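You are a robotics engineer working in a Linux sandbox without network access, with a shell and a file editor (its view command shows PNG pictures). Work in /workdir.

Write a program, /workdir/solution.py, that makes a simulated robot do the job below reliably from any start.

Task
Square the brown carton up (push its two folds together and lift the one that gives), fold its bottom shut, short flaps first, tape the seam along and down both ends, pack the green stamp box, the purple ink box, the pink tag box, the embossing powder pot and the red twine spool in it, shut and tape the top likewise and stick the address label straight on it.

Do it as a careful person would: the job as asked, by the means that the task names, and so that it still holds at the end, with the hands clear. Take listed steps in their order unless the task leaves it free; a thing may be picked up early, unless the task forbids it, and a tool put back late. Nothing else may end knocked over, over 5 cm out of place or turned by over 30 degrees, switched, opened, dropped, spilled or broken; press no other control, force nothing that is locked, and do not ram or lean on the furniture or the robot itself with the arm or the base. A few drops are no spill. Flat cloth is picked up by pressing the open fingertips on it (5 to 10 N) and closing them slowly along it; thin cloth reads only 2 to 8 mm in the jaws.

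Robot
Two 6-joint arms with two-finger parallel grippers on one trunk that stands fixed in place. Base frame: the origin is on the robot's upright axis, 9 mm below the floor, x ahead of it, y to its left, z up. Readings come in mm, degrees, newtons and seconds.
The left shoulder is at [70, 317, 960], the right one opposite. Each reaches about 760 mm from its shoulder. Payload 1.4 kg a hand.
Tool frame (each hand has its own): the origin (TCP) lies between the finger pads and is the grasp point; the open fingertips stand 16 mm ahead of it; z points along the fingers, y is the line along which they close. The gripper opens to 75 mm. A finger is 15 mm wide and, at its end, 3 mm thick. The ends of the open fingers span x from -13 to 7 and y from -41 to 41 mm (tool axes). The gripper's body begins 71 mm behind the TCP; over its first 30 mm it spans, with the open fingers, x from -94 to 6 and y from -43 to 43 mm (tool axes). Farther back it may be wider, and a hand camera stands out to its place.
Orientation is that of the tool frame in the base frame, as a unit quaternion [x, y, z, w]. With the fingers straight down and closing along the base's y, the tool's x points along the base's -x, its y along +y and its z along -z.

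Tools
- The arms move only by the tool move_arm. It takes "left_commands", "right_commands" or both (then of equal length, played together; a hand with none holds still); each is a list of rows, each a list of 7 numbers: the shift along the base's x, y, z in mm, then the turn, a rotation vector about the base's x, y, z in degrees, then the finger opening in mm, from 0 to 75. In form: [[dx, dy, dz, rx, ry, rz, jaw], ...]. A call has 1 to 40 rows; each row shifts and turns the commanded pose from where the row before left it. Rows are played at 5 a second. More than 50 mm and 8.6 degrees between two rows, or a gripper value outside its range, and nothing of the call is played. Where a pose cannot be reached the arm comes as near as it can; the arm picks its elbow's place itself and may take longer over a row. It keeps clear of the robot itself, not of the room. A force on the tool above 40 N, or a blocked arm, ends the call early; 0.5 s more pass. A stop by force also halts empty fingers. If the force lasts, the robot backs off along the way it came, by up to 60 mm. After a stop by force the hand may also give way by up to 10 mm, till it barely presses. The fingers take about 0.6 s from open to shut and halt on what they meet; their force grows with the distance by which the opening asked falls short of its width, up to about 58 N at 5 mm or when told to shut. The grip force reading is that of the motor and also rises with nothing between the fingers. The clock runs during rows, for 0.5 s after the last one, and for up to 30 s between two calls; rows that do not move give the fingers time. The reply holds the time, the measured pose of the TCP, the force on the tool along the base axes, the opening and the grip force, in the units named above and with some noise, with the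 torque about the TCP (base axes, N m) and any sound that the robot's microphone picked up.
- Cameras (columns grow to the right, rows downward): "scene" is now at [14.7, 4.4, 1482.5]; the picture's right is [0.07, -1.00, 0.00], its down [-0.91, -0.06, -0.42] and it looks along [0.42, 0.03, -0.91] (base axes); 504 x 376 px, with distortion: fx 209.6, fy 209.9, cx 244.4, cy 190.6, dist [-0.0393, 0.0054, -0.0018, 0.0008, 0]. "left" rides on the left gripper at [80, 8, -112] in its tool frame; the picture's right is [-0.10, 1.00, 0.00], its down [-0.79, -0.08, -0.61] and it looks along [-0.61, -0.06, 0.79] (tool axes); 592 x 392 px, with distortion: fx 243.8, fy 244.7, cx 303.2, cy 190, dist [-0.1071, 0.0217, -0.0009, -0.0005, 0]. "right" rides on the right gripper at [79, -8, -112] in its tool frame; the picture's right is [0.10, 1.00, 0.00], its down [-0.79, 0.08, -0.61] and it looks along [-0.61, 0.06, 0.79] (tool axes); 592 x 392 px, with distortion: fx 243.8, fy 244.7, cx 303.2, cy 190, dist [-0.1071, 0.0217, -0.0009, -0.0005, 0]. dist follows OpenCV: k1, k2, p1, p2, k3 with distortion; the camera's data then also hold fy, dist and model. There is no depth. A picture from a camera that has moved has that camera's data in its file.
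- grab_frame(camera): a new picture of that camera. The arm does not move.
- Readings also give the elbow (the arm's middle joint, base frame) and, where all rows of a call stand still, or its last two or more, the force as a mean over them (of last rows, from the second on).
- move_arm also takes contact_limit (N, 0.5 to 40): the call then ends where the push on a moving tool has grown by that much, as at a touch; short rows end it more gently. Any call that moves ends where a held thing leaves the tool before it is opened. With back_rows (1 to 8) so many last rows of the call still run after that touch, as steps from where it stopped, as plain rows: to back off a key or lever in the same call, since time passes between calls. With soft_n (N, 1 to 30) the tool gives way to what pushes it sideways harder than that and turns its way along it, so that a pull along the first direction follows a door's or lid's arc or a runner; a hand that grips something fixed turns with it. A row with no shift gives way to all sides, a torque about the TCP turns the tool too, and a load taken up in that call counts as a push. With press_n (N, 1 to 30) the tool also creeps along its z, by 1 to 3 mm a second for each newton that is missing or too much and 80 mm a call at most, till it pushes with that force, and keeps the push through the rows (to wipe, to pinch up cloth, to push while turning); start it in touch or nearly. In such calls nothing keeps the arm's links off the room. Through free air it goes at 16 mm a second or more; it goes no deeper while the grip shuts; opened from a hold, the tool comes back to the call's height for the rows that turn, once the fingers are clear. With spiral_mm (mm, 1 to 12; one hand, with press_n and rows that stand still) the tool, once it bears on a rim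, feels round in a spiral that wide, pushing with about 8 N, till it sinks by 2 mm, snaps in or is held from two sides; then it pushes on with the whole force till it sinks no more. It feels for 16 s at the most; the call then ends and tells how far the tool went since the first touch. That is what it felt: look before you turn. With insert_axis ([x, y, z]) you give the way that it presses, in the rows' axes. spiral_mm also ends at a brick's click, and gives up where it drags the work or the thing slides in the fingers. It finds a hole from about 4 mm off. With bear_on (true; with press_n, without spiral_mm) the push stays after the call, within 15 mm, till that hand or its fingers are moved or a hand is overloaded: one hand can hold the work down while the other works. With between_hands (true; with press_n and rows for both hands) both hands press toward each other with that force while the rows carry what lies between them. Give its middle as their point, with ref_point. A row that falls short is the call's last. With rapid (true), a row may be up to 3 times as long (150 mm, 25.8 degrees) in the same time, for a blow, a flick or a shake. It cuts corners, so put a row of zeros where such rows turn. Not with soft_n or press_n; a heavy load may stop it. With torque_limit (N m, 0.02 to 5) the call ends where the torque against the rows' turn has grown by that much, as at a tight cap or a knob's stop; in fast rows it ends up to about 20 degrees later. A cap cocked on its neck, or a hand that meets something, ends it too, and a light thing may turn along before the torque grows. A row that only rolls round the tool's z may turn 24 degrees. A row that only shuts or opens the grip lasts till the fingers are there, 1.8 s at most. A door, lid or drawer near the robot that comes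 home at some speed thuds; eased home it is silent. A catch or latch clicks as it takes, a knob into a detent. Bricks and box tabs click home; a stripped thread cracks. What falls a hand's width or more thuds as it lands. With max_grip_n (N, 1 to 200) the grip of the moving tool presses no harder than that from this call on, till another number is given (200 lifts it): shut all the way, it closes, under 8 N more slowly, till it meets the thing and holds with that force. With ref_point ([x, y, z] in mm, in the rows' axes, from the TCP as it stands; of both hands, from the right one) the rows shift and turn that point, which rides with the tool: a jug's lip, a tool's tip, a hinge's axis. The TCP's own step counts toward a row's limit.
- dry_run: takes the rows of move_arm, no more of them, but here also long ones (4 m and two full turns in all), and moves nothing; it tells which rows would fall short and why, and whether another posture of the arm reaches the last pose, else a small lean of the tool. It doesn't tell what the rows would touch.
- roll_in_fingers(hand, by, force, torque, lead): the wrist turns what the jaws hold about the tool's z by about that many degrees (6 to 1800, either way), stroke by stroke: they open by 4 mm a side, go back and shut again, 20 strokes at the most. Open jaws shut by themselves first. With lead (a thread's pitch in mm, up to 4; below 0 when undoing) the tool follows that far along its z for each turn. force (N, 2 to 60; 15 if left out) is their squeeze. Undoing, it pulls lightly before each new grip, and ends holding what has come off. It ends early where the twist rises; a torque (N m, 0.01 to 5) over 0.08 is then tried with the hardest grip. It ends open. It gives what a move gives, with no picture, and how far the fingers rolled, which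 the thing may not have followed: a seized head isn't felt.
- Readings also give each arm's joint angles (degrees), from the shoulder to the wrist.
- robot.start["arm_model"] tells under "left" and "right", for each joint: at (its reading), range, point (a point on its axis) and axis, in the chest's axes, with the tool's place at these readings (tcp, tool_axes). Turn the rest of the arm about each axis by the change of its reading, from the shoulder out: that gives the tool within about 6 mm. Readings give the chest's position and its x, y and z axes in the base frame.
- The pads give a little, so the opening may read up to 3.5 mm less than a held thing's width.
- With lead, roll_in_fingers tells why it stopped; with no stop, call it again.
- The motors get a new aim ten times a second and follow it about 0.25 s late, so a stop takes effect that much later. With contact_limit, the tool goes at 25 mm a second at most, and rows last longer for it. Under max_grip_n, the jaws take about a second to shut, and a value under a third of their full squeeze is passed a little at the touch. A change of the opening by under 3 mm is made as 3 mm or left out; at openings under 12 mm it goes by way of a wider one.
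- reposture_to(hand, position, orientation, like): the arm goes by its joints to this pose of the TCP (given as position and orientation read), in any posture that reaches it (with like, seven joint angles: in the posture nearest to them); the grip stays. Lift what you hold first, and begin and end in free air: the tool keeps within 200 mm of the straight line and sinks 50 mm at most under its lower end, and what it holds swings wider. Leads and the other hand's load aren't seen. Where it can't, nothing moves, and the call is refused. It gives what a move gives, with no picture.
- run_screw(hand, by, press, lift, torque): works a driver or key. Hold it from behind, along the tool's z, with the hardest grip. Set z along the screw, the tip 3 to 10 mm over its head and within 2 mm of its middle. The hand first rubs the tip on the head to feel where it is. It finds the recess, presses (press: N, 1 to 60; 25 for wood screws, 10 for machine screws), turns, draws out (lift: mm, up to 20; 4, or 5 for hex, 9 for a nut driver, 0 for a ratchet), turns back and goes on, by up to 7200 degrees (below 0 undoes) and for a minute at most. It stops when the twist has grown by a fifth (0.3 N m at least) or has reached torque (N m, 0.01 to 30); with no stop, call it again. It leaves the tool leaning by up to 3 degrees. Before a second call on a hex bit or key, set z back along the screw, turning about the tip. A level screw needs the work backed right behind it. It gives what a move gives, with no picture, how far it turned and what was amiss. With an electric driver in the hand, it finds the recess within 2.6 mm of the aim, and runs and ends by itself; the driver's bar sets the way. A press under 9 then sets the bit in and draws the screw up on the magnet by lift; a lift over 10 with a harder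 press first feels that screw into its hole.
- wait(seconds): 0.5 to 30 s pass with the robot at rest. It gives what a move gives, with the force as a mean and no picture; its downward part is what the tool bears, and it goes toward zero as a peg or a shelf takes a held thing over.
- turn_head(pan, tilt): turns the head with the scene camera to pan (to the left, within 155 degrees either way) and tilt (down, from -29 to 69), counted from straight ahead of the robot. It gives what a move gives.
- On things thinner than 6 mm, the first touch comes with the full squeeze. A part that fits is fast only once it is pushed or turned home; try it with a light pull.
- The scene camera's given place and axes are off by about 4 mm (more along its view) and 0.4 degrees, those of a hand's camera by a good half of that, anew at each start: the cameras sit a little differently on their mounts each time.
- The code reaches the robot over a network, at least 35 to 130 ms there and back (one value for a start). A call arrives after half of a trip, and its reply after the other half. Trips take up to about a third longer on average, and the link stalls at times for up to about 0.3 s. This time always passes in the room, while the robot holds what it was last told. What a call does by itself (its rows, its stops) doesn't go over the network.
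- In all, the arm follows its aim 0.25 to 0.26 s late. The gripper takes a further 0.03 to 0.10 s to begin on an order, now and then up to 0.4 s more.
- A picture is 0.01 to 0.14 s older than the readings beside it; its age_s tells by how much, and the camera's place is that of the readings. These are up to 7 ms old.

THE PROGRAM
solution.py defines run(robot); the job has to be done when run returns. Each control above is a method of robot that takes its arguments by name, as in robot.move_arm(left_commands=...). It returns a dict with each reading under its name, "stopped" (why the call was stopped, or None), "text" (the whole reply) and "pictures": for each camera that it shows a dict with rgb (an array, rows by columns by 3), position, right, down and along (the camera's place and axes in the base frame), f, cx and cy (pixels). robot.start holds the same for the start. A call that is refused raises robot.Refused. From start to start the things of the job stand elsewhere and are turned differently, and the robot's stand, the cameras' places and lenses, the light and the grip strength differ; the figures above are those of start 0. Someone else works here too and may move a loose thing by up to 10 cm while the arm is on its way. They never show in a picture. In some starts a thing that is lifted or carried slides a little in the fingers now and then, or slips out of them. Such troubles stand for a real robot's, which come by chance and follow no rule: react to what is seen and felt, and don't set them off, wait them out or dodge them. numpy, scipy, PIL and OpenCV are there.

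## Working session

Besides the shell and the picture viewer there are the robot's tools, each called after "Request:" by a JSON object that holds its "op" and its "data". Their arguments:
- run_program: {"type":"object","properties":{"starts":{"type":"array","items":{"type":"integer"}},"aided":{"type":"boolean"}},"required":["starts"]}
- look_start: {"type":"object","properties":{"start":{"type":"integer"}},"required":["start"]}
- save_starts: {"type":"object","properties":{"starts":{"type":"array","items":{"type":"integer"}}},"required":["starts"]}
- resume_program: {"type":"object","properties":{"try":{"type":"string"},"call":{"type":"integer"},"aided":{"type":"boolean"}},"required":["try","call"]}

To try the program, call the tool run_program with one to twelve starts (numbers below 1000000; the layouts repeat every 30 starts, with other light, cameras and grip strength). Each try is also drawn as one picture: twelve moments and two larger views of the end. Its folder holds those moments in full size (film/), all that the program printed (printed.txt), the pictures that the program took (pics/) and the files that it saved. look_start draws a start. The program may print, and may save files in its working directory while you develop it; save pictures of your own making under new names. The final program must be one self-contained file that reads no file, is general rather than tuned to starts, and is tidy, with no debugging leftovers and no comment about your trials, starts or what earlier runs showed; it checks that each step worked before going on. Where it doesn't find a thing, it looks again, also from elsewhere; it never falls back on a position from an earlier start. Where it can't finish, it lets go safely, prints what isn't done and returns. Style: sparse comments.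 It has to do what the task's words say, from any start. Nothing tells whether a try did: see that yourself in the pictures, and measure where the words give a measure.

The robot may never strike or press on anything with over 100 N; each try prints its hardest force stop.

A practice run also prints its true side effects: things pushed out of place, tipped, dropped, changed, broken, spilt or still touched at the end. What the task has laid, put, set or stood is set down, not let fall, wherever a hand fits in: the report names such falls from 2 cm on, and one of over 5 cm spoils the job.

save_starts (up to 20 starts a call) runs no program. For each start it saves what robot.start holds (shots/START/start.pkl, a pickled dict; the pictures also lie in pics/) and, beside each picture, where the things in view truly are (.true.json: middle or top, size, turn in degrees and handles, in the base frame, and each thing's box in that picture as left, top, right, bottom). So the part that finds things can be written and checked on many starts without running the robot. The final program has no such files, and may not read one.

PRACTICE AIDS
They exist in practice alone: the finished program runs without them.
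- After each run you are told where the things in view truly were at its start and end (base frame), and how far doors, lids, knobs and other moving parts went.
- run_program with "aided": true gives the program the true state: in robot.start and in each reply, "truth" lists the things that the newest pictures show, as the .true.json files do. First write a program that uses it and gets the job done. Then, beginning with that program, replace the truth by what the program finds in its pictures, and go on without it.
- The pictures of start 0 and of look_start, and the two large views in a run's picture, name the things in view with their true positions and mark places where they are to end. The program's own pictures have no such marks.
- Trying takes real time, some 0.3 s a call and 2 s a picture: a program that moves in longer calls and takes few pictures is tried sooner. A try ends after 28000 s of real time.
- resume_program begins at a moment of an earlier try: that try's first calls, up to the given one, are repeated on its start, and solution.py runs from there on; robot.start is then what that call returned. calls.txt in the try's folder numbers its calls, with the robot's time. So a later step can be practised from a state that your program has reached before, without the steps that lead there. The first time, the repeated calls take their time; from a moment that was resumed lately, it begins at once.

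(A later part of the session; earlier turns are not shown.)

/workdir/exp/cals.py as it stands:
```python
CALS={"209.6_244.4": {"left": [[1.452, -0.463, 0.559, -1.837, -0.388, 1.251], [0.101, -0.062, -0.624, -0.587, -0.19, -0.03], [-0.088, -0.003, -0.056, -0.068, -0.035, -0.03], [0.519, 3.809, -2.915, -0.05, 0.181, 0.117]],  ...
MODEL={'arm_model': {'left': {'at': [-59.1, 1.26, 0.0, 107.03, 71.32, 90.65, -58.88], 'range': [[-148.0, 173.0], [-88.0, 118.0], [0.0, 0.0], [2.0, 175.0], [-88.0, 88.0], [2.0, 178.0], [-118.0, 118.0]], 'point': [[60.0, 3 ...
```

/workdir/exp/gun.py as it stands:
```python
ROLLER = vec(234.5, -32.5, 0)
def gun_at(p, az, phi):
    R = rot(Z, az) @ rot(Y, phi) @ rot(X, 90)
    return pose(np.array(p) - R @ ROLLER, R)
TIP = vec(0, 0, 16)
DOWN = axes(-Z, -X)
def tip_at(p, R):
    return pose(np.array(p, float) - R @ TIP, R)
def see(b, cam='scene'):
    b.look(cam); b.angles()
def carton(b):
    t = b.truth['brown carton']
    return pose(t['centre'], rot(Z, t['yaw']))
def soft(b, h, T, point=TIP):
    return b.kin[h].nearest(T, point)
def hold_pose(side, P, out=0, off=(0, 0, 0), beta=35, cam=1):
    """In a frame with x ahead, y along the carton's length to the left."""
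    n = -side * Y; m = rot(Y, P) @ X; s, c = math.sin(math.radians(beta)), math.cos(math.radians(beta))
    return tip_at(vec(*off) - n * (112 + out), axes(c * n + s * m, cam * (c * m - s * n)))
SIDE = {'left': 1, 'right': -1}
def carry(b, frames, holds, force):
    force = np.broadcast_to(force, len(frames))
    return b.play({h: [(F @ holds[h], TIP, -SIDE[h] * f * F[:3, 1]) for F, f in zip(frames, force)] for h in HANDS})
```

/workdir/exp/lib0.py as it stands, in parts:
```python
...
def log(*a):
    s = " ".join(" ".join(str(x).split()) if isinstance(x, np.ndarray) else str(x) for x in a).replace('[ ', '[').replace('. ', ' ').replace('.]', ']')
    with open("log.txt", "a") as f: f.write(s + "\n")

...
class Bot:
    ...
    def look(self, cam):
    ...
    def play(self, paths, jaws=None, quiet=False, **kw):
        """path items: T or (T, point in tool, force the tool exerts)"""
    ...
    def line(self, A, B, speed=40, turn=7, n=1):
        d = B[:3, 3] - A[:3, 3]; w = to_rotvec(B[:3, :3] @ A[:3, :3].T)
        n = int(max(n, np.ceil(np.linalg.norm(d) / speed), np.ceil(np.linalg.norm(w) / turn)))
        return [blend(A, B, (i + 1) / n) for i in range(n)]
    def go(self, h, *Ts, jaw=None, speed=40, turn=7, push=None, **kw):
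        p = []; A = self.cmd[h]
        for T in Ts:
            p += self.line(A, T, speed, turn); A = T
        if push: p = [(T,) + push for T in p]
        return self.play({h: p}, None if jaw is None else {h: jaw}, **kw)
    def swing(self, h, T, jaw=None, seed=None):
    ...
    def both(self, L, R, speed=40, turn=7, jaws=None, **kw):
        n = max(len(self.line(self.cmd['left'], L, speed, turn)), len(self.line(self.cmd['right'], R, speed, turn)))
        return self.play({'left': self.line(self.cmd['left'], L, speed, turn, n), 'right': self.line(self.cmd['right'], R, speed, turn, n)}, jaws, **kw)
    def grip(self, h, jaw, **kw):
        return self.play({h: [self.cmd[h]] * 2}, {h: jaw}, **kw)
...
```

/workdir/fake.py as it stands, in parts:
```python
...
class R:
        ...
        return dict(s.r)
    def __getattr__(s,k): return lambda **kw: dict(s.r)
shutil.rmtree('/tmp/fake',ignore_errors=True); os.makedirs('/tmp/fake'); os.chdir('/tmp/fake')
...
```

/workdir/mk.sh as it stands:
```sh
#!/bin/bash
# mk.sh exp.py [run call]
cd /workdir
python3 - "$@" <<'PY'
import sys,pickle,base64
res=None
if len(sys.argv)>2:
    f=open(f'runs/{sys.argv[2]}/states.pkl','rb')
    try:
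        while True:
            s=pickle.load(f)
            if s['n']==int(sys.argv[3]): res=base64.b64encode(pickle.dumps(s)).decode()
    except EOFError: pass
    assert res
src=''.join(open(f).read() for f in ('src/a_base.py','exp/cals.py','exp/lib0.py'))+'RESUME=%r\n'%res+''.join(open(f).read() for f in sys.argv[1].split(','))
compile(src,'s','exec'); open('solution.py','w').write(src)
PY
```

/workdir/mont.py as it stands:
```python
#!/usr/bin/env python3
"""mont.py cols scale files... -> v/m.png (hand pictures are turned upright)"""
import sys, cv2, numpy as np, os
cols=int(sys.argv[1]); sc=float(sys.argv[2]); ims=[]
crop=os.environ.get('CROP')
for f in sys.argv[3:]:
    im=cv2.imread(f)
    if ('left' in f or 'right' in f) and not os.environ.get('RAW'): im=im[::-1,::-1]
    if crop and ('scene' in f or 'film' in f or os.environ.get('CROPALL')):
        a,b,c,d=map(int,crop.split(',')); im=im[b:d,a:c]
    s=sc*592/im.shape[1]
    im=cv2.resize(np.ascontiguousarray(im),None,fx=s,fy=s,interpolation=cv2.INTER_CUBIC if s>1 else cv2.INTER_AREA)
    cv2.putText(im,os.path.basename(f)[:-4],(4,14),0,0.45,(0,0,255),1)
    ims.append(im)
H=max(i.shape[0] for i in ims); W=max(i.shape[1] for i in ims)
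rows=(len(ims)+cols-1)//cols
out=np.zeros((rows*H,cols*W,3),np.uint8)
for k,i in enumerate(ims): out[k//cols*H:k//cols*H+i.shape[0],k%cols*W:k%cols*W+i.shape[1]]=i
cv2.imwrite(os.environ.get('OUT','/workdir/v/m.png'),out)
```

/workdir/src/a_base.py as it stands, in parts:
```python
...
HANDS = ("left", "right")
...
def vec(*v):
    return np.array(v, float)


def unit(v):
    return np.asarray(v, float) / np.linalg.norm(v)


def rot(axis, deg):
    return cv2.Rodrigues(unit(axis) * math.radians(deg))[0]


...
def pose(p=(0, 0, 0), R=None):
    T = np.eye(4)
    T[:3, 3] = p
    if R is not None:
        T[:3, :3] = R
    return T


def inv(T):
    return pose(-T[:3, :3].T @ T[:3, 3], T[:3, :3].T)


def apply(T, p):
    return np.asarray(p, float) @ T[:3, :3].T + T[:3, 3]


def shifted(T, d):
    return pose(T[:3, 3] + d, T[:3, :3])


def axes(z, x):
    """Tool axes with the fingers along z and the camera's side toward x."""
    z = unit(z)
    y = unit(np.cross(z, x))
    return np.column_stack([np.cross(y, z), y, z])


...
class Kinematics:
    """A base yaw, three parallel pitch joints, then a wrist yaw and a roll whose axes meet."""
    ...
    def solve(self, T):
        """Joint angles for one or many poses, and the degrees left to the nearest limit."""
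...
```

View /workdir/v/a.png

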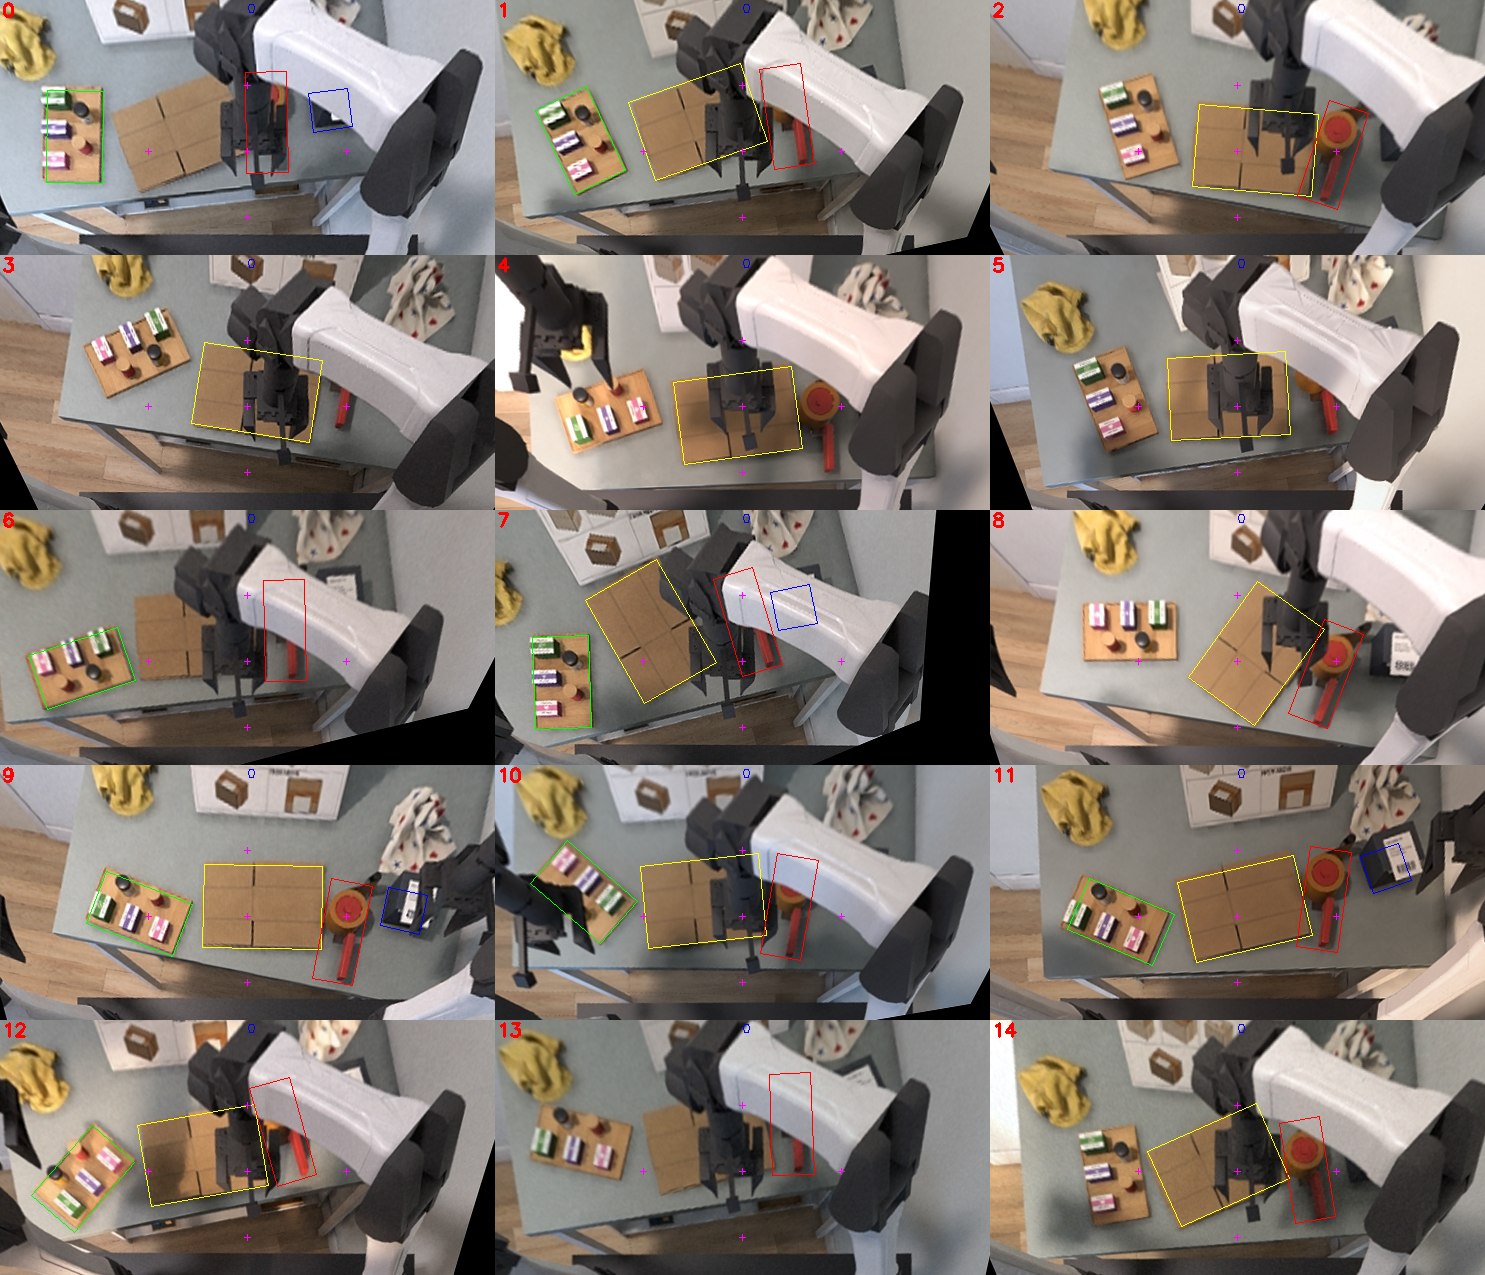

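```bash
cd /workdir && cat > exp/steps.py <<'E'
def which(robot):
    p = robot.start['pictures']['scene']
    k = '%.1f_%.1f' % (p['f'], p['cx'])
    return next(int(n) for n in ('0', '9', '11') if CALS[n] == CALS[k])
def tipof(b, h): return apply(b.at(h), TIP)
def upright(b, h, p, lean=0):
    d = unit((np.array(p) - b.kin[h].base) * (1, 1, 0))
    return soft(b, h, tip_at(p, rot(X, -SIDE[h] * lean) @ DOWN))
def drag(b, goal, zt):
    C = carton(b) @ pose((75, 0, 0)); C[2, 3] = zt; goal = goal.copy(); goal[2, 3] = zt
    pts = {'left': vec(-100, 0, 10), 'right': vec(100, 0, 11)}
    def at(F, up=0): return [upright(b, h, apply(F, pts[h]) + up * Z, 15) for h in HANDS]
    b.both(*at(C, 70), jaws={'left': 0, 'right': 0}, quiet=True); b.both(*at(C), speed=15, quiet=True)
    Fs = [C] * 2 + b.line(C, goal, 8, 3)
    b.play({h: [(at(F)[i], TIP, -6 * Z) for F in Fs] for i, h in enumerate(HANDS)})
    b.both(*at(goal, 70), speed=20, quiet=True); see(b)
def settle(b, goals, pushes={}, n=3):
    for i in range(n):
        for h, T in goals.items():
            if h in pushes: continue
            K = b.kin[h]; e = K.solve(T)[0] - K.solve(b.at(h))[0]
            b.bias[h] = b.bias[h] + e
        b.play({h: [(T,) + pushes[h] if h in pushes else T] for h, T in goals.items()}, quiet=True)
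E
cat > exp/e18.py <<'E'
def run(robot):
    n = which(robot); b = Bot(robot, n)
    b.both(pose((300, 330, 950), DOWN), pose((300, -300, 950), DOWN), quiet=True); see(b)
    zt = b.truth['brown carton']['foot_top_z'][0]
    x, y, a = {0: (470, 205, -85), 9: (480, -25, -90), 11: (455, -10, -90)}[n]
    drag(b, pose((x, y, 0), rot(Z, a)), zt)
    C = carton(b); C[2, 3] = zt
    def L(u, z, lean=35): return soft(b, 'left', tip_at(apply(C, (u, 0, z)), rot(X, -lean) @ DOWN))
    def R(u, z, lean=35): return soft(b, 'right', tip_at(apply(C, (u, 0, z)), rot(X, lean) @ DOWN))
    def tip(h): return apply(inv(C), tipof(b, h))
    b.both(L(-120, 80), R(270, 90), quiet=True)
    b.both(L(-120, 3), R(270, 3), speed=15, quiet=True)
    b.play({'left': [(L(-120, 0), TIP, -4 * Z)] * 3, 'right': [(R(270, 0), TIP, -4 * Z)] * 3})
    zl, zr = tip('left')[2], tip('right')[2]; log('table', zl, zr); see(b, 'left'); see(b, 'right')
    b.mem.update(C=C, zl=zl, zr=zr)
    d = C[:3, 0]
    for dz in (5, 3.5, 6.5, 2, 8):
        b.play({'left': [(L(-116, zl), TIP, -2 * Z)] * 3, 'right': [R(270, zr + dz + 3), R(268, zr + dz + 1), R(266, zr + dz)]}, quiet=True)
        settle(b, {'right': R(264, zr + dz)}, n=2); log('bias', b.bias['right'])
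        l, r = L(-108, zl), R(258, zr + dz)
        b.play({'left': [(l, TIP, f * d - 2 * Z) for f in (0, 1, 2, 3, 4, 7)], 'right': [(r, TIP, -f * d) for f in (0, 1, 2, 3, 4, 7)]}, quiet=True)
        log('dz', dz, tip('left') - zl * Z, tip('right') - zr * Z)
        b.play({'left': [(l, TIP, 8 * d - 2 * Z)], 'right': [(shifted(r, k * 8 * Z), TIP, -8 * d) for k in range(1, 5)]}, quiet=True)
        r = shifted(r, 32 * Z)
        for f in (12, 16, 20, 24, 28):
            b.play({'left': [(l, TIP, g * d - 2 * Z) for g in (f - 2, f)], 'right': [(r, TIP, -g * d) for g in (f - 2, f)]}, quiet=True)
            b.look('scene'); a = [t['now'] for k, t in b.truth.items() if t['n'] == b.n and k.endswith(('left wall', 'right wall'))]
            log('   f', f, a, tip('left') - zl * Z, tip('right') - zr * Z)
            if a and a[0] > 5: break
        F = np.linspace(f, 3, 7)
        b.play({'left': [(l, TIP, g * d - 2 * Z) for g in F], 'right': [(r, TIP, -g * d) for g in F] + [(shifted(r, -k * 8 * Z), TIP, -3 * d) for k in range(1, 5)]}, quiet=True)
        b.bias['right'] = np.zeros(6)
    b.both(L(-118, 10), R(270, 15), speed=10, quiet=True); see(b)
E
./mk.sh exp/gun.py,exp/steps.py,exp/e18.py && sed -i "s/    def __getattr__(s,k): return lambda \*\*kw: dict(s.r)/    def __getattr__(s,k): return lambda **kw: dict(s.r)/" fake.py && for s in 9 11; do OMP_NUM_THREADS=1 python3 fake.py $s | head -5; done
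```

```text
(no output)
```

Request:
{"op": "run_program", "data": {"starts": [0,9,11], "aided": true}}

```text
start 0: the program crashed; ended at 2 s after 2 calls; force stops 0; side effects: none; picture: runs/024_start0/film.png
truly, at the start (base frame, mm): green stamp box middle [577.0, 557.0, 770.0], turned -91.0 degrees; brown carton inside top [423.0, 256.0, 828.0], turned -70.0 degrees; purple ink box middle [489.0, 559.0, 768.0], turned -91.0 degrees; pink tag box middle [399.0, 561.0, 766.0], turned -91.0 degrees; embossing powder pot middle [533.0, 476.0, 774.0], turned -91.0 degrees; red twine spool middle [438.0, 478.0, 775.0], turned -91.0 degrees; address label middle [540.0, -255.0, 824.0], turned -82.0 degrees; brown carton back bottom flap middle [434.0, 100.0, 760.0], turned to 0.0 degrees (shut 90.0, open 0.0); red tape gun middle [529.0, -58.0, 778.0], turned 1.0 degrees; brown carton front bottom flap middle [382.0, 241.0, 751.0], turned to 0.0 degrees (shut 90.0, open 0.0); brown carton back wall middle [517.0, 131.0, 760.0], turned to 178.0 degrees (shut 90.0, open 0.0); brown carton left bottom flap middle [375.0, 270.0, 757.0], turned to 0.0 degrees (shut 90.0, open 0.0); order goods board middle [484.0, 523.0, 754.0], turned -91.0 degrees; brown carton left wall middle [455.0, 300.0, 757.0], turned to 2.0 degrees (shut 90.0, open 0.0); brown carton back top flap middle [601.0, 162.0, 760.0], turned to 0.0 degrees (shut 90.0, open 0.0); label feeder middle [566.0, -252.0, 787.0], turned -82.0 degrees
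truly, at the end (base frame, mm): green stamp box middle [577.0, 557.0, 770.0], turned -91.0 degrees; brown carton inside top [423.0, 256.0, 828.0], turned -70.0 degrees; purple ink box middle [489.0, 559.0, 768.0], turned -91.0 degrees; pink tag box middle [399.0, 561.0, 766.0], turned -91.0 degrees; embossing powder pot middle [533.0, 476.0, 774.0], turned -91.0 degrees; red twine spool middle [438.0, 478.0, 775.0], turned -91.0 degrees; address label middle [540.0, -255.0, 824.0], turned -82.0 degrees; brown carton left bottom flap middle [375.0, 270.0, 757.0], turned to 0.0 degrees (shut 90.0, open 0.0); brown carton front bottom flap middle [382.0, 241.0, 751.0], turned to 0.0 degrees (shut 90.0, open 0.0); brown carton left wall middle [455.0, 300.0, 757.0], turned to 2.0 degrees (shut 90.0, open 0.0); label feeder middle [566.0, -252.0, 787.0], turned -82.0 degrees; brown carton left top flap middle [534.0, 329.0, 757.0], turned to 0.0 degrees (shut 90.0, open 0.0); order goods board middle [484.0, 523.0, 754.0], turned -91.0 degrees; brown carton back bottom flap middle [434.0, 100.0, 760.0], turned to 0.0 degrees (shut 90.0, open 0.0); brown carton back wall middle [517.0, 131.0, 760.0], turned to 178.0 degrees (shut 90.0, open 0.0); brown carton right bottom flap middle [448.0, 73.0, 754.0], turned to -0.0 degrees (shut 90.0, open 0.0)
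truly, parts that move: brown carton back bottom flap turns from 90 (shut) to 0 (open) degrees: 0 at the start, 0 to 0 on the way, 0 at the end; brown carton front bottom flap turns from 90 (shut) to 0 (open) degrees: 0 at the start, 0 to 0 on the way, 0 at the end; brown carton back wall turns from 90 (shut) to 0 (open) degrees: 178 at the start, 178 to 178 on the way, 178 at the end; brown carton left bottom flap turns from 90 (shut) to 0 (open) degrees: 0 at the start, 0 to 0 on the way, 0 at the end; brown carton left wall turns from 90 (shut) to 0 (open) degrees: 2 at the start, 2 to 2 on the way, 2 at the end; brown carton back top flap turns from 90 (shut) to 0 (open) degrees: 0 at the start, 0 to 0 on the way, 0 at the end; brown carton left top flap turns from 90 (shut) to 0 (open) degrees: 0 at the start, 0 to 0 on the way, 0 at the end; brown carton right bottom flap turns from 90 (shut) to 0 (open) degrees: -0 at the start, -0 to -0 on the way, -0 at the end
Traceback (most recent call last):
  File "solution.py", line 346, in run
    zt = b.truth['brown carton']['foot_top_z'][0]
         ~~~~~~~^^^^^^^^^^^^^^^^
KeyError: 'brown carton'

start 9: the program ran to its end; ended at 85 s after 94 calls; force stops 0; side effects: tape gun is still touched; picture: runs/024_start9/film.png
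truly, at the start (base frame, mm): brown carton middle [471.0, 29.0, 742.0], turned -91.0 degrees; green stamp box middle [448.0, 426.0, 762.0], turned -21.0 degrees; brown carton inside top [426.0, 30.0, 819.0], turned -91.0 degrees; purple ink box middle [417.0, 344.0, 760.0], turned -21.0 degrees; pink tag box middle [385.0, 259.0, 758.0], turned -21.0 degrees; embossing powder pot middle [510.0, 358.0, 766.0], turned -21.0 degrees; red twine spool middle [476.0, 269.0, 767.0], turned -21.0 degrees; address label middle [432.0, -468.0, 816.0], turned -102.0 degrees; red tape gun middle [393.0, -287.0, 770.0], turned -11.0 degrees; label feeder middle [458.0, -474.0, 778.0], turned -102.0 degrees; brown carton right bottom flap middle [382.0, -150.0, 745.0], turned to -0.0 degrees (shut 90.0, open 0.0); brown carton back bottom flap middle [379.0, -119.0, 752.0], turned to 0.0 degrees (shut 90.0, open 0.0); order goods board middle [449.0, 327.0, 746.0], turned -21.0 degrees; brown carton back wall middle [468.0, -121.0, 752.0], turned to 178.0 degrees (shut 90.0, open 0.0); brown carton back top flap middle [556.0, -123.0, 752.0], turned to 0.0 degrees (shut 90.0, open 0.0)
truly, at the end (base frame, mm): brown carton middle [473.0, 36.0, 742.0], turned -90.0 degrees; green stamp box middle [447.0, 429.0, 762.0], turned -20.0 degrees; brown carton inside top [428.0, 36.0, 819.0], turned -90.0 degrees; purple ink box middle [417.0, 346.0, 760.0], turned -20.0 degrees; pink tag box middle [385.0, 262.0, 758.0], turned -20.0 degrees; embossing powder pot middle [510.0, 361.0, 766.0], turned -20.0 degrees; red twine spool middle [477.0, 272.0, 767.0], turned -20.0 degrees; address label middle [432.0, -468.0, 816.0], turned -102.0 degrees; red tape gun middle [389.0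, -289.0, 770.0], turned -12.0 degrees; brown carton left wall middle [473.0, 66.0, 749.0], turned to 2.0 degrees (shut 90.0, open 0.0); brown carton back wall middle [472.0, -114.0, 752.0], turned to 178.0 degrees (shut 90.0, open 0.0); brown carton left top flap middle [558.0, 66.0, 749.0], turned to 0.0 degrees (shut 90.0, open 0.0); brown carton left bottom flap middle [388.0, 67.0, 749.0], turned to 0.0 degrees (shut 90.0, open 0.0); brown carton back top flap middle [561.0, -114.0, 752.0], turned to 0.0 degrees (shut 90.0, open 0.0); brown carton back bottom flap middle [383.0, -113.0, 752.0], turned to 0.0 degrees (shut 90.0, open 0.0); brown carton front bottom flap middle [384.0, 36.0, 742.0], turned to 0.0 degrees (shut 90.0, open 0.0)
truly, parts that move: brown carton right bottom flap turns from 90 (shut) to 0 (open) degrees: -0 at the start, -0 to -0 on the way, -0 at the end; brown carton back bottom flap turns from 90 (shut) to 0 (open) degrees: 0 at the start, 0 to 0 on the way, 0 at the end; brown carton back wall turns from 90 (shut) to 0 (open) degrees: 178 at the start, 178 to 178 on the way, 178 at the end; brown carton back top flap turns from 90 (shut) to 0 (open) degrees: 0 at the start, 0 to 0 on the way, 0 at the end; brown carton left bottom flap turns from 90 (shut) to 0 (open) degrees: 0 at the start, 0 to 0 on the way, 0 at the end; brown carton left wall turns from 90 (shut) to 0 (open) degrees: 2 at the start, 2 to 2 on the way, 2 at the end; brown carton left top flap turns from 90 (shut) to 0 (open) degrees: 0 at the start, 0 to 0 on the way, 0 at the end; brown carton front bottom flap turns from 90 (shut) to 0 (open) degrees: 0 at the start, 0 to 0 on the way, 0 at the end

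start 11: the program ran to its end; ended at 88 s after 94 calls; force stops 0; side effects: tape gun was pushed out of place; picture: runs/024_start11/film.png
truly, at the start (base frame, mm): brown carton middle [447.0, 50.0, 735.0], turned -77.0 degrees; green stamp box middle [427.0, 452.0, 754.0], turned -23.0 degrees; brown carton inside top [404.0, 39.0, 812.0], turned -77.0 degrees; purple ink box middle [393.0, 371.0, 752.0], turned -23.0 degrees; pink tag box middle [358.0, 288.0, 750.0], turned -23.0 degrees; embossing powder pot middle [486.0, 382.0, 758.0], turned -23.0 degrees; red twine spool middle [449.0, 294.0, 759.0], turned -23.0 degrees; address label middle [561.0, -459.0, 808.0], turned -71.0 degrees; label feeder middle [586.0, -450.0, 771.0], turned -71.0 degrees; red tape gun middle [493.0, -261.0, 762.0], turned -8.0 degrees; order goods board middle [424.0, 354.0, 738.0], turned -23.0 degrees; brown carton right bottom flap middle [407.0, -145.0, 738.0], turned to -0.0 degrees (shut 90.0, open 0.0); brown carton back bottom flap middle [396.0, -117.0, 744.0], turned to 0.0 degrees (shut 90.0, open 0.0); brown carton right wall middle [489.0, -125.0, 738.0], turned to 2.0 degrees (shut 90.0, open 0.0); brown carton back wall middle [482.0, -96.0, 744.0], turned to 178.0 degrees (shut 90.0, open 0.0)
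truly, at the end (base frame, mm): brown carton middle [449.0, -31.0, 735.0], turned -81.0 degrees; green stamp box middle [427.0, 452.0, 754.0], turned -23.0 degrees; brown carton inside top [405.0, -38.0, 812.0], turned -81.0 degrees; purple ink box middle [393.0, 371.0, 752.0], turned -23.0 degrees; pink tag box middle [358.0, 288.0, 750.0], turned -23.0 degrees; embossing powder pot middle [486.0, 382.0, 758.0], turned -23.0 degrees; red twine spool middle [449.0, 294.0, 759.0], turned -23.0 degrees; address label middle [561.0, -459.0, 808.0], turned -71.0 degrees; brown carton back wall middle [473.0, -180.0, 744.0], turned to 178.0 degrees (shut 90.0, open 0.0); brown carton back top flap middle [561.0, -166.0, 744.0], turned to 0.1 degrees (shut 90.0, open 0.0); brown carton back bottom flap middle [385.0, -193.0, 744.0], turned to 0.1 degrees (shut 90.0, open 0.0); red tape gun middle [518.0, -345.0, 762.0], turned 12.0 degrees; order goods board middle [424.0, 354.0, 738.0], turned -23.0 degrees; brown carton left wall middle [445.0, -2.0, 741.0], turned to 2.0 degrees (shut 90.0, open 0.0); brown carton left top flap middle [529.0, 12.0, 741.0], turned to 0.2 degrees (shut 90.0, open 0.0); brown carton front top flap middle [537.0, -18.0, 735.0], turned to -0.0 degrees (shut 90.0, open 0.0)
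truly, parts that move: brown carton right bottom flap turns from 90 (shut) to 0 (open) degrees: -0 at the start, -0 to -0 on the way, -0 at the end; brown carton back bottom flap turns from 90 (shut) to 0 (open) degrees: 0 at the start, 0 to 0.1 on the way, 0.1 at the end; brown carton right wall turns from 90 (shut) to 0 (open) degrees: 2 at the start, 2 to 2 on the way, 2 at the end; brown carton back wall turns from 90 (shut) to 0 (open) degrees: 178 at the start, 178 to 178 on the way, 178 at the end; brown carton left bottom flap turns from 90 (shut) to 0 (open) degrees: 0 at the start, 0 to 0.2 on the way, 0.2 at the end; brown carton left wall turns from 90 (shut) to 0 (open) degrees: 2 at the start, 2 to 2 on the way, 2 at the end; brown carton left top flap turns from 90 (shut) to 0 (open) degrees: 0 at the start, 0 to 0.2 on the way, 0.2 at the end; brown carton back top flap turns from 90 (shut) to 0 (open) degrees: 0 at the start, 0 to 0.1 on the way, 0.1 at the end
```

```bash
cd /workdir && grep -v look runs/024_start9/log.txt | head -36 | cut -c1-170; grep -v look runs/024_start11/log.txt | head -24 | cut -c1-170; ls runs/024_start9/p0*_{left,right}.png runs/024_start11/p0*_{left,right}.png; ./mont.py 2 1.2 runs/024_start9/p0*_{left,right}.png runs/024_start11/p0*_{left,right}.png
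```

```text
       BB=0 BT=0 BW=178 LB=0 RB=0 ([471.0, 29.0, 742.0], -91.0, 0)
5 t7 l [475 73 763] err [-4.9 -5.9 -3.1] [-0.4 0.6 -0.2] F [-3 -1 3] push [0.2 1.2 -4.5] w 0.0 
5 t7 r [471 -143 765] err [-9.3 -14.1 -2.1] [-2.8 2.2 0 ] F [-8 -4 5] push [0.8 2.4 -6.6] w 0.0 
       BB=0 BT=0 BW=178 FB=0 LB=0 LT=0 LW=2 RB=0 ([473.0, 36.0, 742.0], -91.0, 0)
10 t13 l [476 165 759] err [1 -0.5 5.3] [-0 -0.4 -0.1] F [-2 0 6] push [0.1 -0.8 -5.3] w 0.0 
10 t13 r [476 -242 767] err [7.4 1.3 12.8] [0.3 -1.5 -0.3] F [-0 1 8] push [-0.1 1.6 -7.6] w 0.0 
table 5.320704642919509 12.895943940772327
       BB=0 BT=0 BW=178 FB=0 LB=0 LT=0 LW=2 RB=0 ([473.0, 36.0, 742.0], -91.0, 0)
       BB=0 BT=0 BW=178 FB=0 LB=0 LT=0 LW=2 ([473.0, 36.0, 742.0], -91.0, 0)
bias [0.3 -0.3 0.3 0.3 0.8 0.2]
dz 5 [-83.6 -7.1 5.2] [228.8 -7.3 14.8]
   f 12 [2.0] [-61.4 -11.4 15.1] [208.6 -10.5 56.4]
   f 16 [2.0] [-45.1 -15.1 24 ] [191.7 -15.3 64.1]
   f 20 [2.0] [-29.9 -20.1 32.6] [176 -17.7 73.7]
   f 24 [2.0] [-15.2 -25 41.7] [160.1 -21.7 83.1]
   f 28 [2.0] [-0.2 -30.7 52.5] [146.6 -25.2 92.8]
bias [0.2 0.2 0.1 -0.6 0.5 0.5]
dz 3.5 [-81.7 -7.5 3.1] [228.3 -5.2 10.7]
   f 12 [2.0] [-60.7 -11.8 13.3] [208.1 -7.2 51.9]
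   f 16 [2.0] [-45.2 -16.6 22 ] [192.4 -11.1 60.1]
   f 20 [2.0] [-29.9 -20.3 31.3] [176.1 -15.8 68.6]
   f 24 [2.0] [-13.7 -26.8 39.9] [162 -20.2 77.7]
   f 28 [2.0] [0.7 -32.2 50.8] [145.9 -24.1 88.3]
bias [0.2 0.3 -0.4 -0.3 0.7 0.3]
dz 6.5 [-82.7 -7.4 3.8] [228.8 -2.9 16.3]
   f 12 [2.0] [-61.9 -10.9 15.1] [209.4 -7.1 54.6]
   f 16 [2.0] [-44.9 -15.3 23.1] [192.3 -11.3 64.4]
   f 20 [2.0] [-29.8 -20.2 31.7] [176.1 -13.7 73.5]
   f 24 [2.0] [-13.4 -24.2 43.1] [160.1 -17.2 84.1]
   f 28 [2.0] [0.1 -31 50.9] [145.8 -22.5 93 ]
bias [0.3 1 -0.9 0.7 0.2 0.2]
dz 2 [-82.4 -6.2 4.4] [227 -4.5 10.2]
   f 12 [2.0] [-61.5 -10.4 14.6] [207.2 -10.2 49.2]
   f 16 [2.0] [-45 -16.2 23 ] [189.1 -12.6 57.4]
   f 20 [2.0] [-28.8 -20.3 31.9] [174.8 -15.4 67.5]
   f 24 [2.0] [-14.5 -26.1 40.7] [159.2 -19 77.5]
       BB=0 BW=178 LB=0 LW=2 RB=0 RW=2 ([447.0, 50.0, 735.0], -77.0, 0)
5 t8 l [453 94 755] err [-2.4 -0.2 -3.3] [0.3 0.1 0 ] F [-3 0 4] push [-0.1 0.3 -4.6] w 0.0 
5 t8 r [471 -121 759] err [16 -6.6 -0.7] [-0.5 -3.4 -0.4] F [9 -1 4] push [-1.8 0.8 -5.6] w 0.0 
       BB=0 BW=178 FB=0 FT=0 LB=0 LT=0 LW=2 RB=0 RW=2 ([455.0, 58.0, 735.0], -83.0, 0)
10 t14 l [440 189 744] err [-0.1 3.1 -2.3] [1.2 0.1 0 ] F [0 1 4] push [0.1 -0.8 -3.5] w 0.0 
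10 t14 r [492 -212 788] err [4.2 7.6 41.5] [4.2 -0.1 -0.9] F [-2 -1 16] push [1.5 3.8 -15.2] w 0.0 
table -2.477389189410701 42.24467785601246
       BT=0 BW=178 FB=0 FT=0 LB=0 LT=0 LW=2 RB=0 RW=2 ([455.0, 58.0, 735.0], -83.0, 0)
       BT=0 BW=178 FB=0 LB=0 LT=0 LW=2 RB=0 RW=2 ([455.0, 58.0, 735.0], -83.0, 0)
bias [0.3 -0.7 0 -0.2 0.6 0.1]
dz 5 [-90 -2.5 4.8] [227.4 -3.5 19.2]
   f 12 [2.0, 2.0] [-71.6 -4.8 11.9] [204.1 -9.2 60 ]
   f 16 [2.0, 2.0] [-55.5 -8.2 19.3] [187.5 -13.7 67.5]
   f 20 [2.0, 2.0] [-42.9 -9.9 29.4] [171.1 -18.5 76.5]
   f 24 [2.0, 2.0] [-27.2 -13.9 38.9] [155.7 -23.4 86.3]
   f 28 [2.0, 2.0] [-15 -17.3 47.7] [139.9 -29.2 96.6]
bias [0.3 0.6 -0.5 0.3 0.4 0.2]
dz 3.5 [-83.8 -0.7 7.5] [226.3 -7.7 11.7]
   f 12 [2.0, 2.0] [-65.6 -3.7 16.3] [203.1 -12.6 50.2]
   f 16 [2.0, 2.0] [-50.9 -5.7 24.3] [186.9 -16 59.7]
   f 20 [2.0, 2.0] [-35.8 -9 32.9] [170.5 -20.8 69 ]
   f 24 [2.0, 2.0] [-23.3 -12 41.1] [155.1 -25.2 76.9]
   f 28 [2.0, 2.0] [-10 -15.3 52.2] [139.3 -29.8 87.8]
bias [0.2 0.1 -0.5 0.3 0.4 0.1]
runs/024_start11/p011_left.png
runs/024_start11/p012_right.png
runs/024_start9/p011_left.png
runs/024_start9/p012_right.png
```

View /workdir/v/m.png

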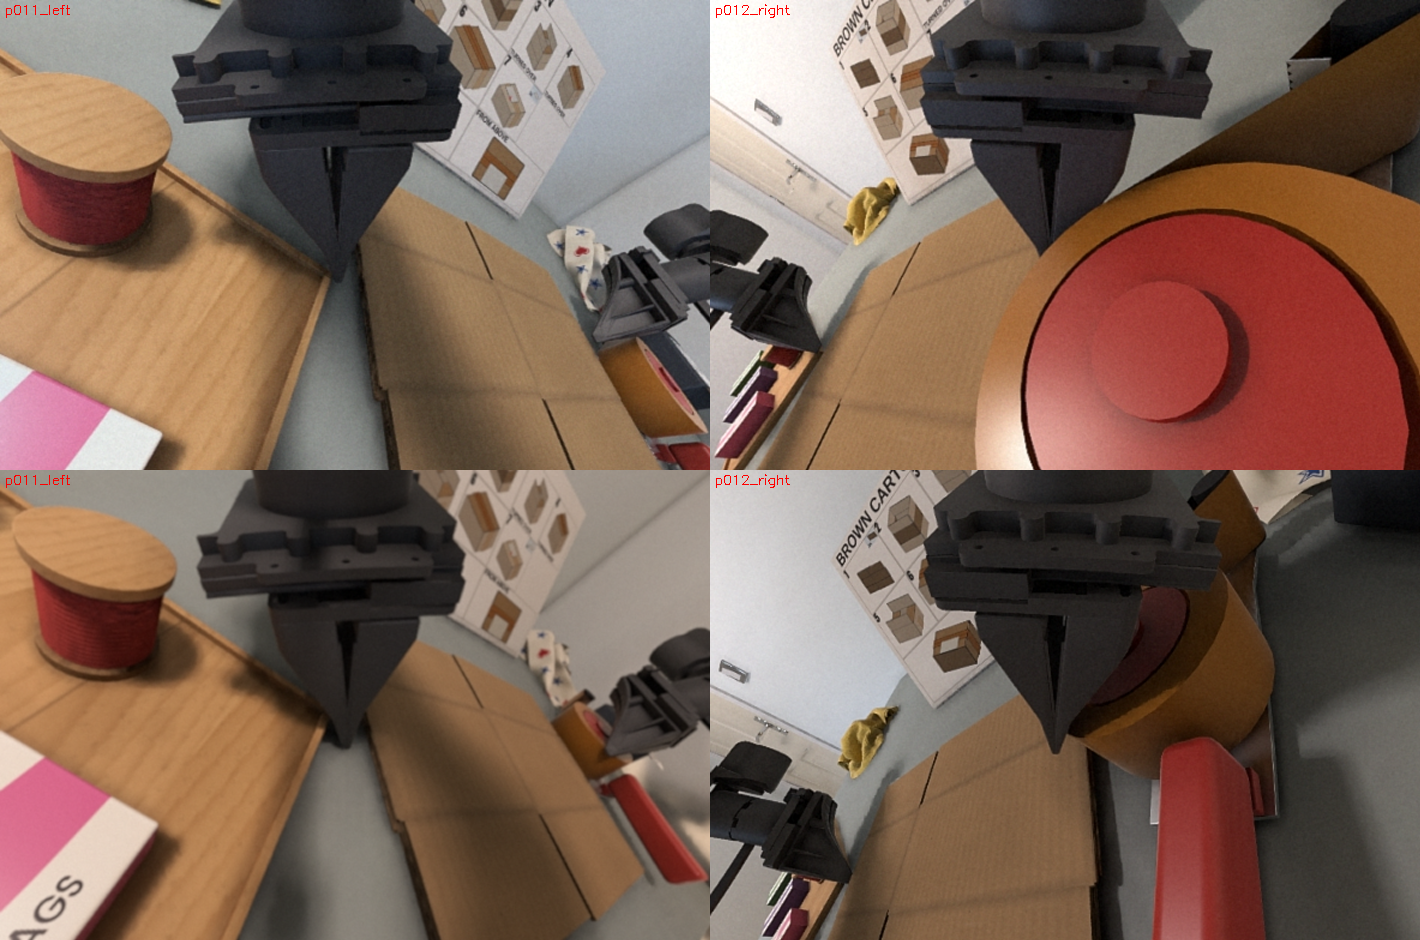

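```bash
cd /workdir
cat > exp/e19.py <<'E'
def run(robot):
    b = Bot(robot, 9); see(b)
    zt = 739; h = 'right'
    A = pose((510, 64, zt + 78), rot(Z, 2))
    G = pose((-105, 0, 76), rot(Z, 35) @ axes(X, Y))
    def F(a, x, y, up): return pose((x, y, zt + up + 125 * math.sin(math.radians(min(a, 90))) + 78 * abs(math.cos(math.radians(a)))), rot(Y, a))
    b.both(pose((330, 400, 1000), DOWN), pose((330, -200, 1000), DOWN), jaws={'left': 0, 'right': 40}, quiet=True)
    b.swing(h, A @ G @ pose((0, 0, -70))); see(b, h)
    b.go(h, A @ G, speed=12); b.grip(h, 0, max_grip_n=25); see(b, h); see(b)
    for a in (0, 30, 60, 90):
        b.go(h, F(a, 510 - a * .7, 64 - a * .4, 25) @ G, speed=12, turn=4); see(b); log(b.truth['brown carton back wall'])
    b.mem['G'] = G
E
./mk.sh exp/gun.py,exp/steps.py,exp/e19.py 015_start9 46 && OMP_NUM_THREADS=1 python3 fake.py 9 2>&1| tail -5
```

```text
SWING unreachable [349.2  18.2 893. ] [  45.1   45.8  153.5 -109.3   98.1   90. ] 22.328174953789443 0
UNREACHABLE right [402.1  49.9 897.3] [ 42.8  40.  141.3 -93.   92.2  87.8] 1.2849680421792442 0
UNREACHABLE right [405.  64. 918.] [ 46.2  39.2 139.2 -93.4  99.2  89.2] 1.695296015676476 0
UNREACHABLE right [ 507.4   32.5 1011.3] [ 26.5  38.4  60.   51.7  62.4 117.2] 1.001022093649837 0
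```

```bash
cd /workdir && cat > exp/k.py <<'E'
exec(open('/workdir/src/a_base.py').read()); exec(open('/workdir/exp/cals.py').read()); exec(open('/workdir/exp/gun.py').read())
import itertools
np.set_printoptions(precision=1,suppress=True,linewidth=200)
KK={h:Kinematics(MODEL,h) for h in HANDS}
E
cat > /tmp/s.py <<'E'
exec(open('/workdir/exp/k.py').read())
zt=739
def F(a, x, y, up,yaw): return pose((x, y, zt + up + 125 * math.sin(math.radians(min(a, 90))) + 78 * abs(math.cos(math.radians(a)))), rot(Z,yaw)@rot(Y, a))
for x0 in (510,440):
 res=[]
 for h,yw,p,s in itertools.product(HANDS,range(-60,61,10),(10,20,30),(1,-1)):
    G=pose((-105,0,76),rot(Y,p)@rot(Z,yw)@axes(X,s*Y))
    Ts=[F(0,x0,64,0,0)@G@pose((0,0,-50)),F(0,x0,64,0,0)@G]+[F(a,x0+(450-x0)*a/90,64-a*.4,25,0)@G for a in range(0,91,10)]
    q,m=KK[h].solve(np.array(Ts)); res.append((round(m.min()),h,yw,p,s,q[0],q[-1]))
 for p in (10,20,30):
  for r in sorted([r for r in res if r[3]==p],key=lambda r:-r[0])[:2]: print(x0,*r)
E
python3 /tmp/s.py
```

```text
510 -2 left -60 10 -1 [  5.5  38.1 150.8 -90.3  35.4  91.6] [ 12.6  48.9  60.   59.1  30.2 115.2]
510 -3 right 50 10 1 [ 35.2  37.7 146.9 -87.9  74.9  96. ] [ 19.8  57.1  38.9  70.4  40.7 120.8]
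510 3 left -60 20 -1 [  5.4  31.3 150.4 -74.4  35.1  93.2] [ 12.4  55.5  48.   74.1  28.  115.4]
510 -6 right 50 20 1 [ 34.7  30.5 146.4 -73.7  73.4 101.7] [ 19.4  70.4  13.8  91.5  37.3 120.9]
510 -5 left -60 30 -1 [  5.3  25.6 148.5 -58.   34.7  94.7] [ 12.2  65.8  29.3  92.9  25.9 114.8]
510 -12 right 60 30 1 [ 28.6  31.8 140.1 -64.4  56.4 106.7] [ 18.4  64.9  31.   79.4  25.8 128.9]
440 -9 right 40 10 1 [ 53.9  33.9 160.7 -96.7 103.3  98.3] [ 21.2  67.2  13.8  90.8  49.7 117.9]
440 -11 right 60 10 1 [ 36.9  39.3 155.2 -99.   66.6  96.5] [ 18.9  50.   59.   49.1  32.1 126.9]
440 -1 left -60 20 -1 [  7.2  29.3 166.6 -89.3  36.8  94.1] [ 12.4  55.5  48.   74.1  28.  115.4]
440 -6 right 50 20 1 [ 44.   26.9 159.3 -83.4  82.5 103.9] [ 19.4  70.4  13.8  91.5  37.3 120.9]
440 -5 left -60 30 -1 [  7.   19.8 165.  -69.7  36.2  95.9] [ 12.2  65.8  29.3  92.9  25.9 114.8]
440 -13 right 60 30 1 [ 35.8  27.  154.5 -75.3  63.4 109.1] [ 18.4  64.9  31.   79.4  25.8 128.9]
```

```bash
cd /workdir && cat exp/e14.py; head -5 runs/020_start9/calls.txt | cut -c1-150; grep -v look runs/020_start9/log.txt | cut -c1-150 | head -40; echo; grep -v look runs/021_start9/log.txt | cut -c1-150 | head -30
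```

```text
def run(robot):
    b = Bot(robot, 9)
    A = pose((511, 67, 816.5), rot(Z, 2))
    off = (0, 0, 10)
    def at(F, P, out, up=0): return [soft(b, h, shifted(F @ hold_pose(SIDE[h], P, out, off, 30), up * Z)) for h in HANDS]
    holds = {h: hold_pose(SIDE[h], 25, 0, off, 30) for h in HANDS}
    B = pose((440, 0, 739 + 125), rot(Z, 0) @ rot(Y, 88))
    A1, B1 = shifted(A, 85 * Z), shifted(B, 35 * Z)
    L = b.line(A1, B1, 15, 5)
    for i in range(7):
        r = carry(b, L[i:i + 1], holds, 12); see(b); b.look('left' if i % 2 else 'right')
    log(r['text'][-300:])
1 3.6 s move_arm
2 5.7 s move_arm
3 5.7 s grab_frame
4 6.7 s move_arm
5 6.8 s grab_frame
84 t99 l [462 188 936] err [1.1 -2.3 -1.2] [-0.2 0.3 -0.2] F [7 1 -0] push [-1.5 2 1.4] w 50.0 
84 t99 r [475 -136 937] err [2.9 5 -0.8] [0.1 0.4 0.3] F [4 2 -3] push [-2.1 -3.4 2.1] w 50.0 
85 t101 l [461 172 827] err [1.7 1.5 2.1] [-0 0 -0.1] F [1 1 2] push [0.8 -0.3 0.2] w 50.0 
85 t101 r [473 -123 829] err [3.2 -2 3.5] [0.3 -0.4 0 ] F [1 -0 2] push [1.1 0.8 -0.3] w 50.0 
86 t102 l [460 152 825] err [0.1 1 -0.1] [0.2 0.2 -0.1] F [0 0 2] push [0.7 -0.3 0.5] w 50.0 
86 t102 r [470 -105 828] err [1.1 -3.7 2.5] [-0.2 -0.2 -0.3] F [-1 -2 -2] push [2 2.4 -0.3] w 50.0 
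87 t103 l [458 148 826] err [-2.2 -3 0.7] [-0.2 0.2 -0.9] F [2 5 -2] push [0.6 -5.5 -0 ] w 50.0 
87 t103 r [468 -100 829] err [-0.6 1.3 3.5] [0.3 -0.2 0.7] F [2 -5 -0] push [1 6.4 -0.3] w 50.0 
       BB=0 BT=0 BW=89 FB=0 FT=0 LB=0 LT=0 LW=90 RB=0 RT=0 RW=90 ([470.0, 31.0, 742.0], -88.0, 0)
89 t106 l [453 134 898] err [-1.3 -2.9 4.4] [-0.6 -0.8 -0.9] F [-4 6 0] push [0.2 -5.9 -0.7] w 50.0 
89 t106 r [455 -113 895] err [-0.1 1.3 1.6] [0 -1.1 0.5] F [-4 -4 -1] push [-0.5 5.5 -0.1] w 50.0 
       BB=0 BT=0 BW=94 LB=0 LT=0 LW=86 RB=0 RT=0 RW=86 ([450.0, 28.0, 742.0], -88.0, 0)
91 t109 l [457 113 906] err [11.9 -11.9 32.4] [-5.3 -3.9 0.7] F [-7 5 8] push [-1.9 -6.3 -5.8] w 49.8 
91 t109 r [456 -127 905] err [10.8 0.4 31.3] [3.5 -2.8 -1.7] F [-8 -6 7] push [-0.8 10.8 -7.3] w 49.8 
       BB=0 BT=0 BW=101 FT=1 LB=0 LT=0 LW=78 RB=0 RT=0 RW=78 ([446.0, 28.0, 742.0], -89.0, 0)
93 t111 l [449 126 873] err [4.4 1.3 3.6] [-0.7 -0.4 0.5] F [7 2 -1] push [-0.4 -0.7 -1.5] w 50.0 
93 t111 r [449 -130 881] err [4.5 -2.8 11.8] [1.1 -0.4 -0.8] F [3 -2 2] push [0.2 2.9 -3.8] w 50.0 
94 t112 l [446 161 872] err [1 -3.2 2.5] [-0.4 -0.3 0.2] F [-4 -2 -0] push [-0.5 0.7 0 ] w 50.0 
94 t112 r [445 -167 871] err [0.3 0 1.9] [0.2 -0.1 -0 ] F [-4 1 0] push [-0 0.3 -0.6] w 50.0 
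       BB=0 BT=0 BW=100 LB=0 LT=0 LW=79 RB=0 RT=0 RW=79 ([446.0, 29.0, 742.0], -89.0, 0)
       BB=0 BT=0 BW=100 LB=0 LT=0 LW=79 RB=0 RT=0 RW=79 ([446.0, 29.0, 742.0], -89.0, 0)
      C back wall {'centre': [447.0, 2.0, 894.0], 'axis': [-1.0, -0.01, 0.0], 'pivot': [448.0, -103.0, 892.0], 'now': 100.7}
      C left wall {'centre': [445.0, 122.0, 818.0], 'axis': [-1.0, -0.01, 0.0], 'pivot': [445.0, 107.0, 892.0], 'now': 79.3}
      C right wall {'centre': [448.0, -91.0, 818.0], 'axis': [-1.0, -0.01, 0.0], 'pivot': [448.0, -76.0, 744.0], 'now': 79.3}

100 t119 l [436 138 823] err [-1.7 -3.3 2.5] [-0.4 -0.3 -0.9] F [1 8 -3] push [0.6 -7.7 -0.4] w 75.0 
100 t119 r [442 -109 823] err [0.1 1.7 2.7] [0.2 -0.5 0.5] F [0 -7 1] push [-0.1 7.7 -0.1] w 75.0 
       BB=0 BT=0 BW=90 FB=0 FT=1 LB=0 LT=0 LW=90 RB=0 RT=0 RW=90 ([446.0, 22.0, 742.0], -88.0, 0)
102 t120 l [437 137 835] err [-3.1 -4.6 0.6] [-0.3 -0.3 -1.3] F [-1 6 -2] push [-0.5 -6.5 -0.1] w 75.0 
102 t120 r [440 -110 835] err [-0.3 -0.1 0.9] [0.1 -0.5 0.1] F [0 -6 -3] push [0.6 8.8 -0.8] w 75.0 
       BB=0 BT=0 BW=90 FB=0 FT=1 LB=0 LT=0 LW=89 RB=0 RT=0 RW=89 ([436.0, 20.0, 754.0], -89.0, 6)
[452.0, 20.0, 907.0] [-0.99, -0.02, 0.1]
104 t122 l [436 137 848] err [-4.6 -4.8 0.7] [-0.6 0 -1.3] F [0 5 -3] push [0.3 -7.1 -0.3] w 75.0 
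104 t122 r [439 -111 845] err [-1.6 -0.3 -1.7] [-0.2 -0.1 -0.2] F [-1 -5 -6] push [0 8.6 -0.4] w 75.0 
       BB=0 BT=0 BW=91 FB=0 FT=1 LB=0 LT=0 LW=88 RB=0 RT=0 RW=88 ([435.0, 23.0, 742.0], -87.0, 0)
[435.0, 18.0, 896.0] [-1.0, -0.05, 0.0]
106 t123 l [438 136 858] err [-3.4 -5.2 0.5] [-0.7 0.4 -1.1] F [-6 7 1] push [-0.4 -6.2 0.5] w 75.0 
106 t123 r [440 -111 855] err [-1.5 -0.3 -3 ] [-0.2 -0.1 -0 ] F [0 -6 -3] push [-0.8 7.4 0.2] w 75.0 
       BB=0 BT=0 BW=92 FB=0 FT=1 LB=0 LT=0 LW=87 RB=0 RT=0 RW=87 ([435.0, 23.0, 742.0], -87.0, 0)
[435.0, 18.0, 896.0] [-1.0, -0.05, 0.0]
108 t124 l [439 136 868] err [-3.2 -5.3 0.1] [-0.6 0.2 -1.3] F [-1 5 -1] push [-0.7 -5.8 0.8] w 75.0 
108 t124 r [441 -111 865] err [-0.7 -0.4 -3.1] [-0.3 0.1 -0.2] F [2 -7 -4] push [-1.1 6.9 0.8] w 75.0 
       BB=0 BT=0 BW=92 FT=1 LB=0 LT=0 LW=87 RB=0 RT=0 RW=87 ([434.0, 24.0, 742.0], -88.0, 0)
[435.0, 18.0, 896.0] [-1.0, -0.04, 0.0]
```

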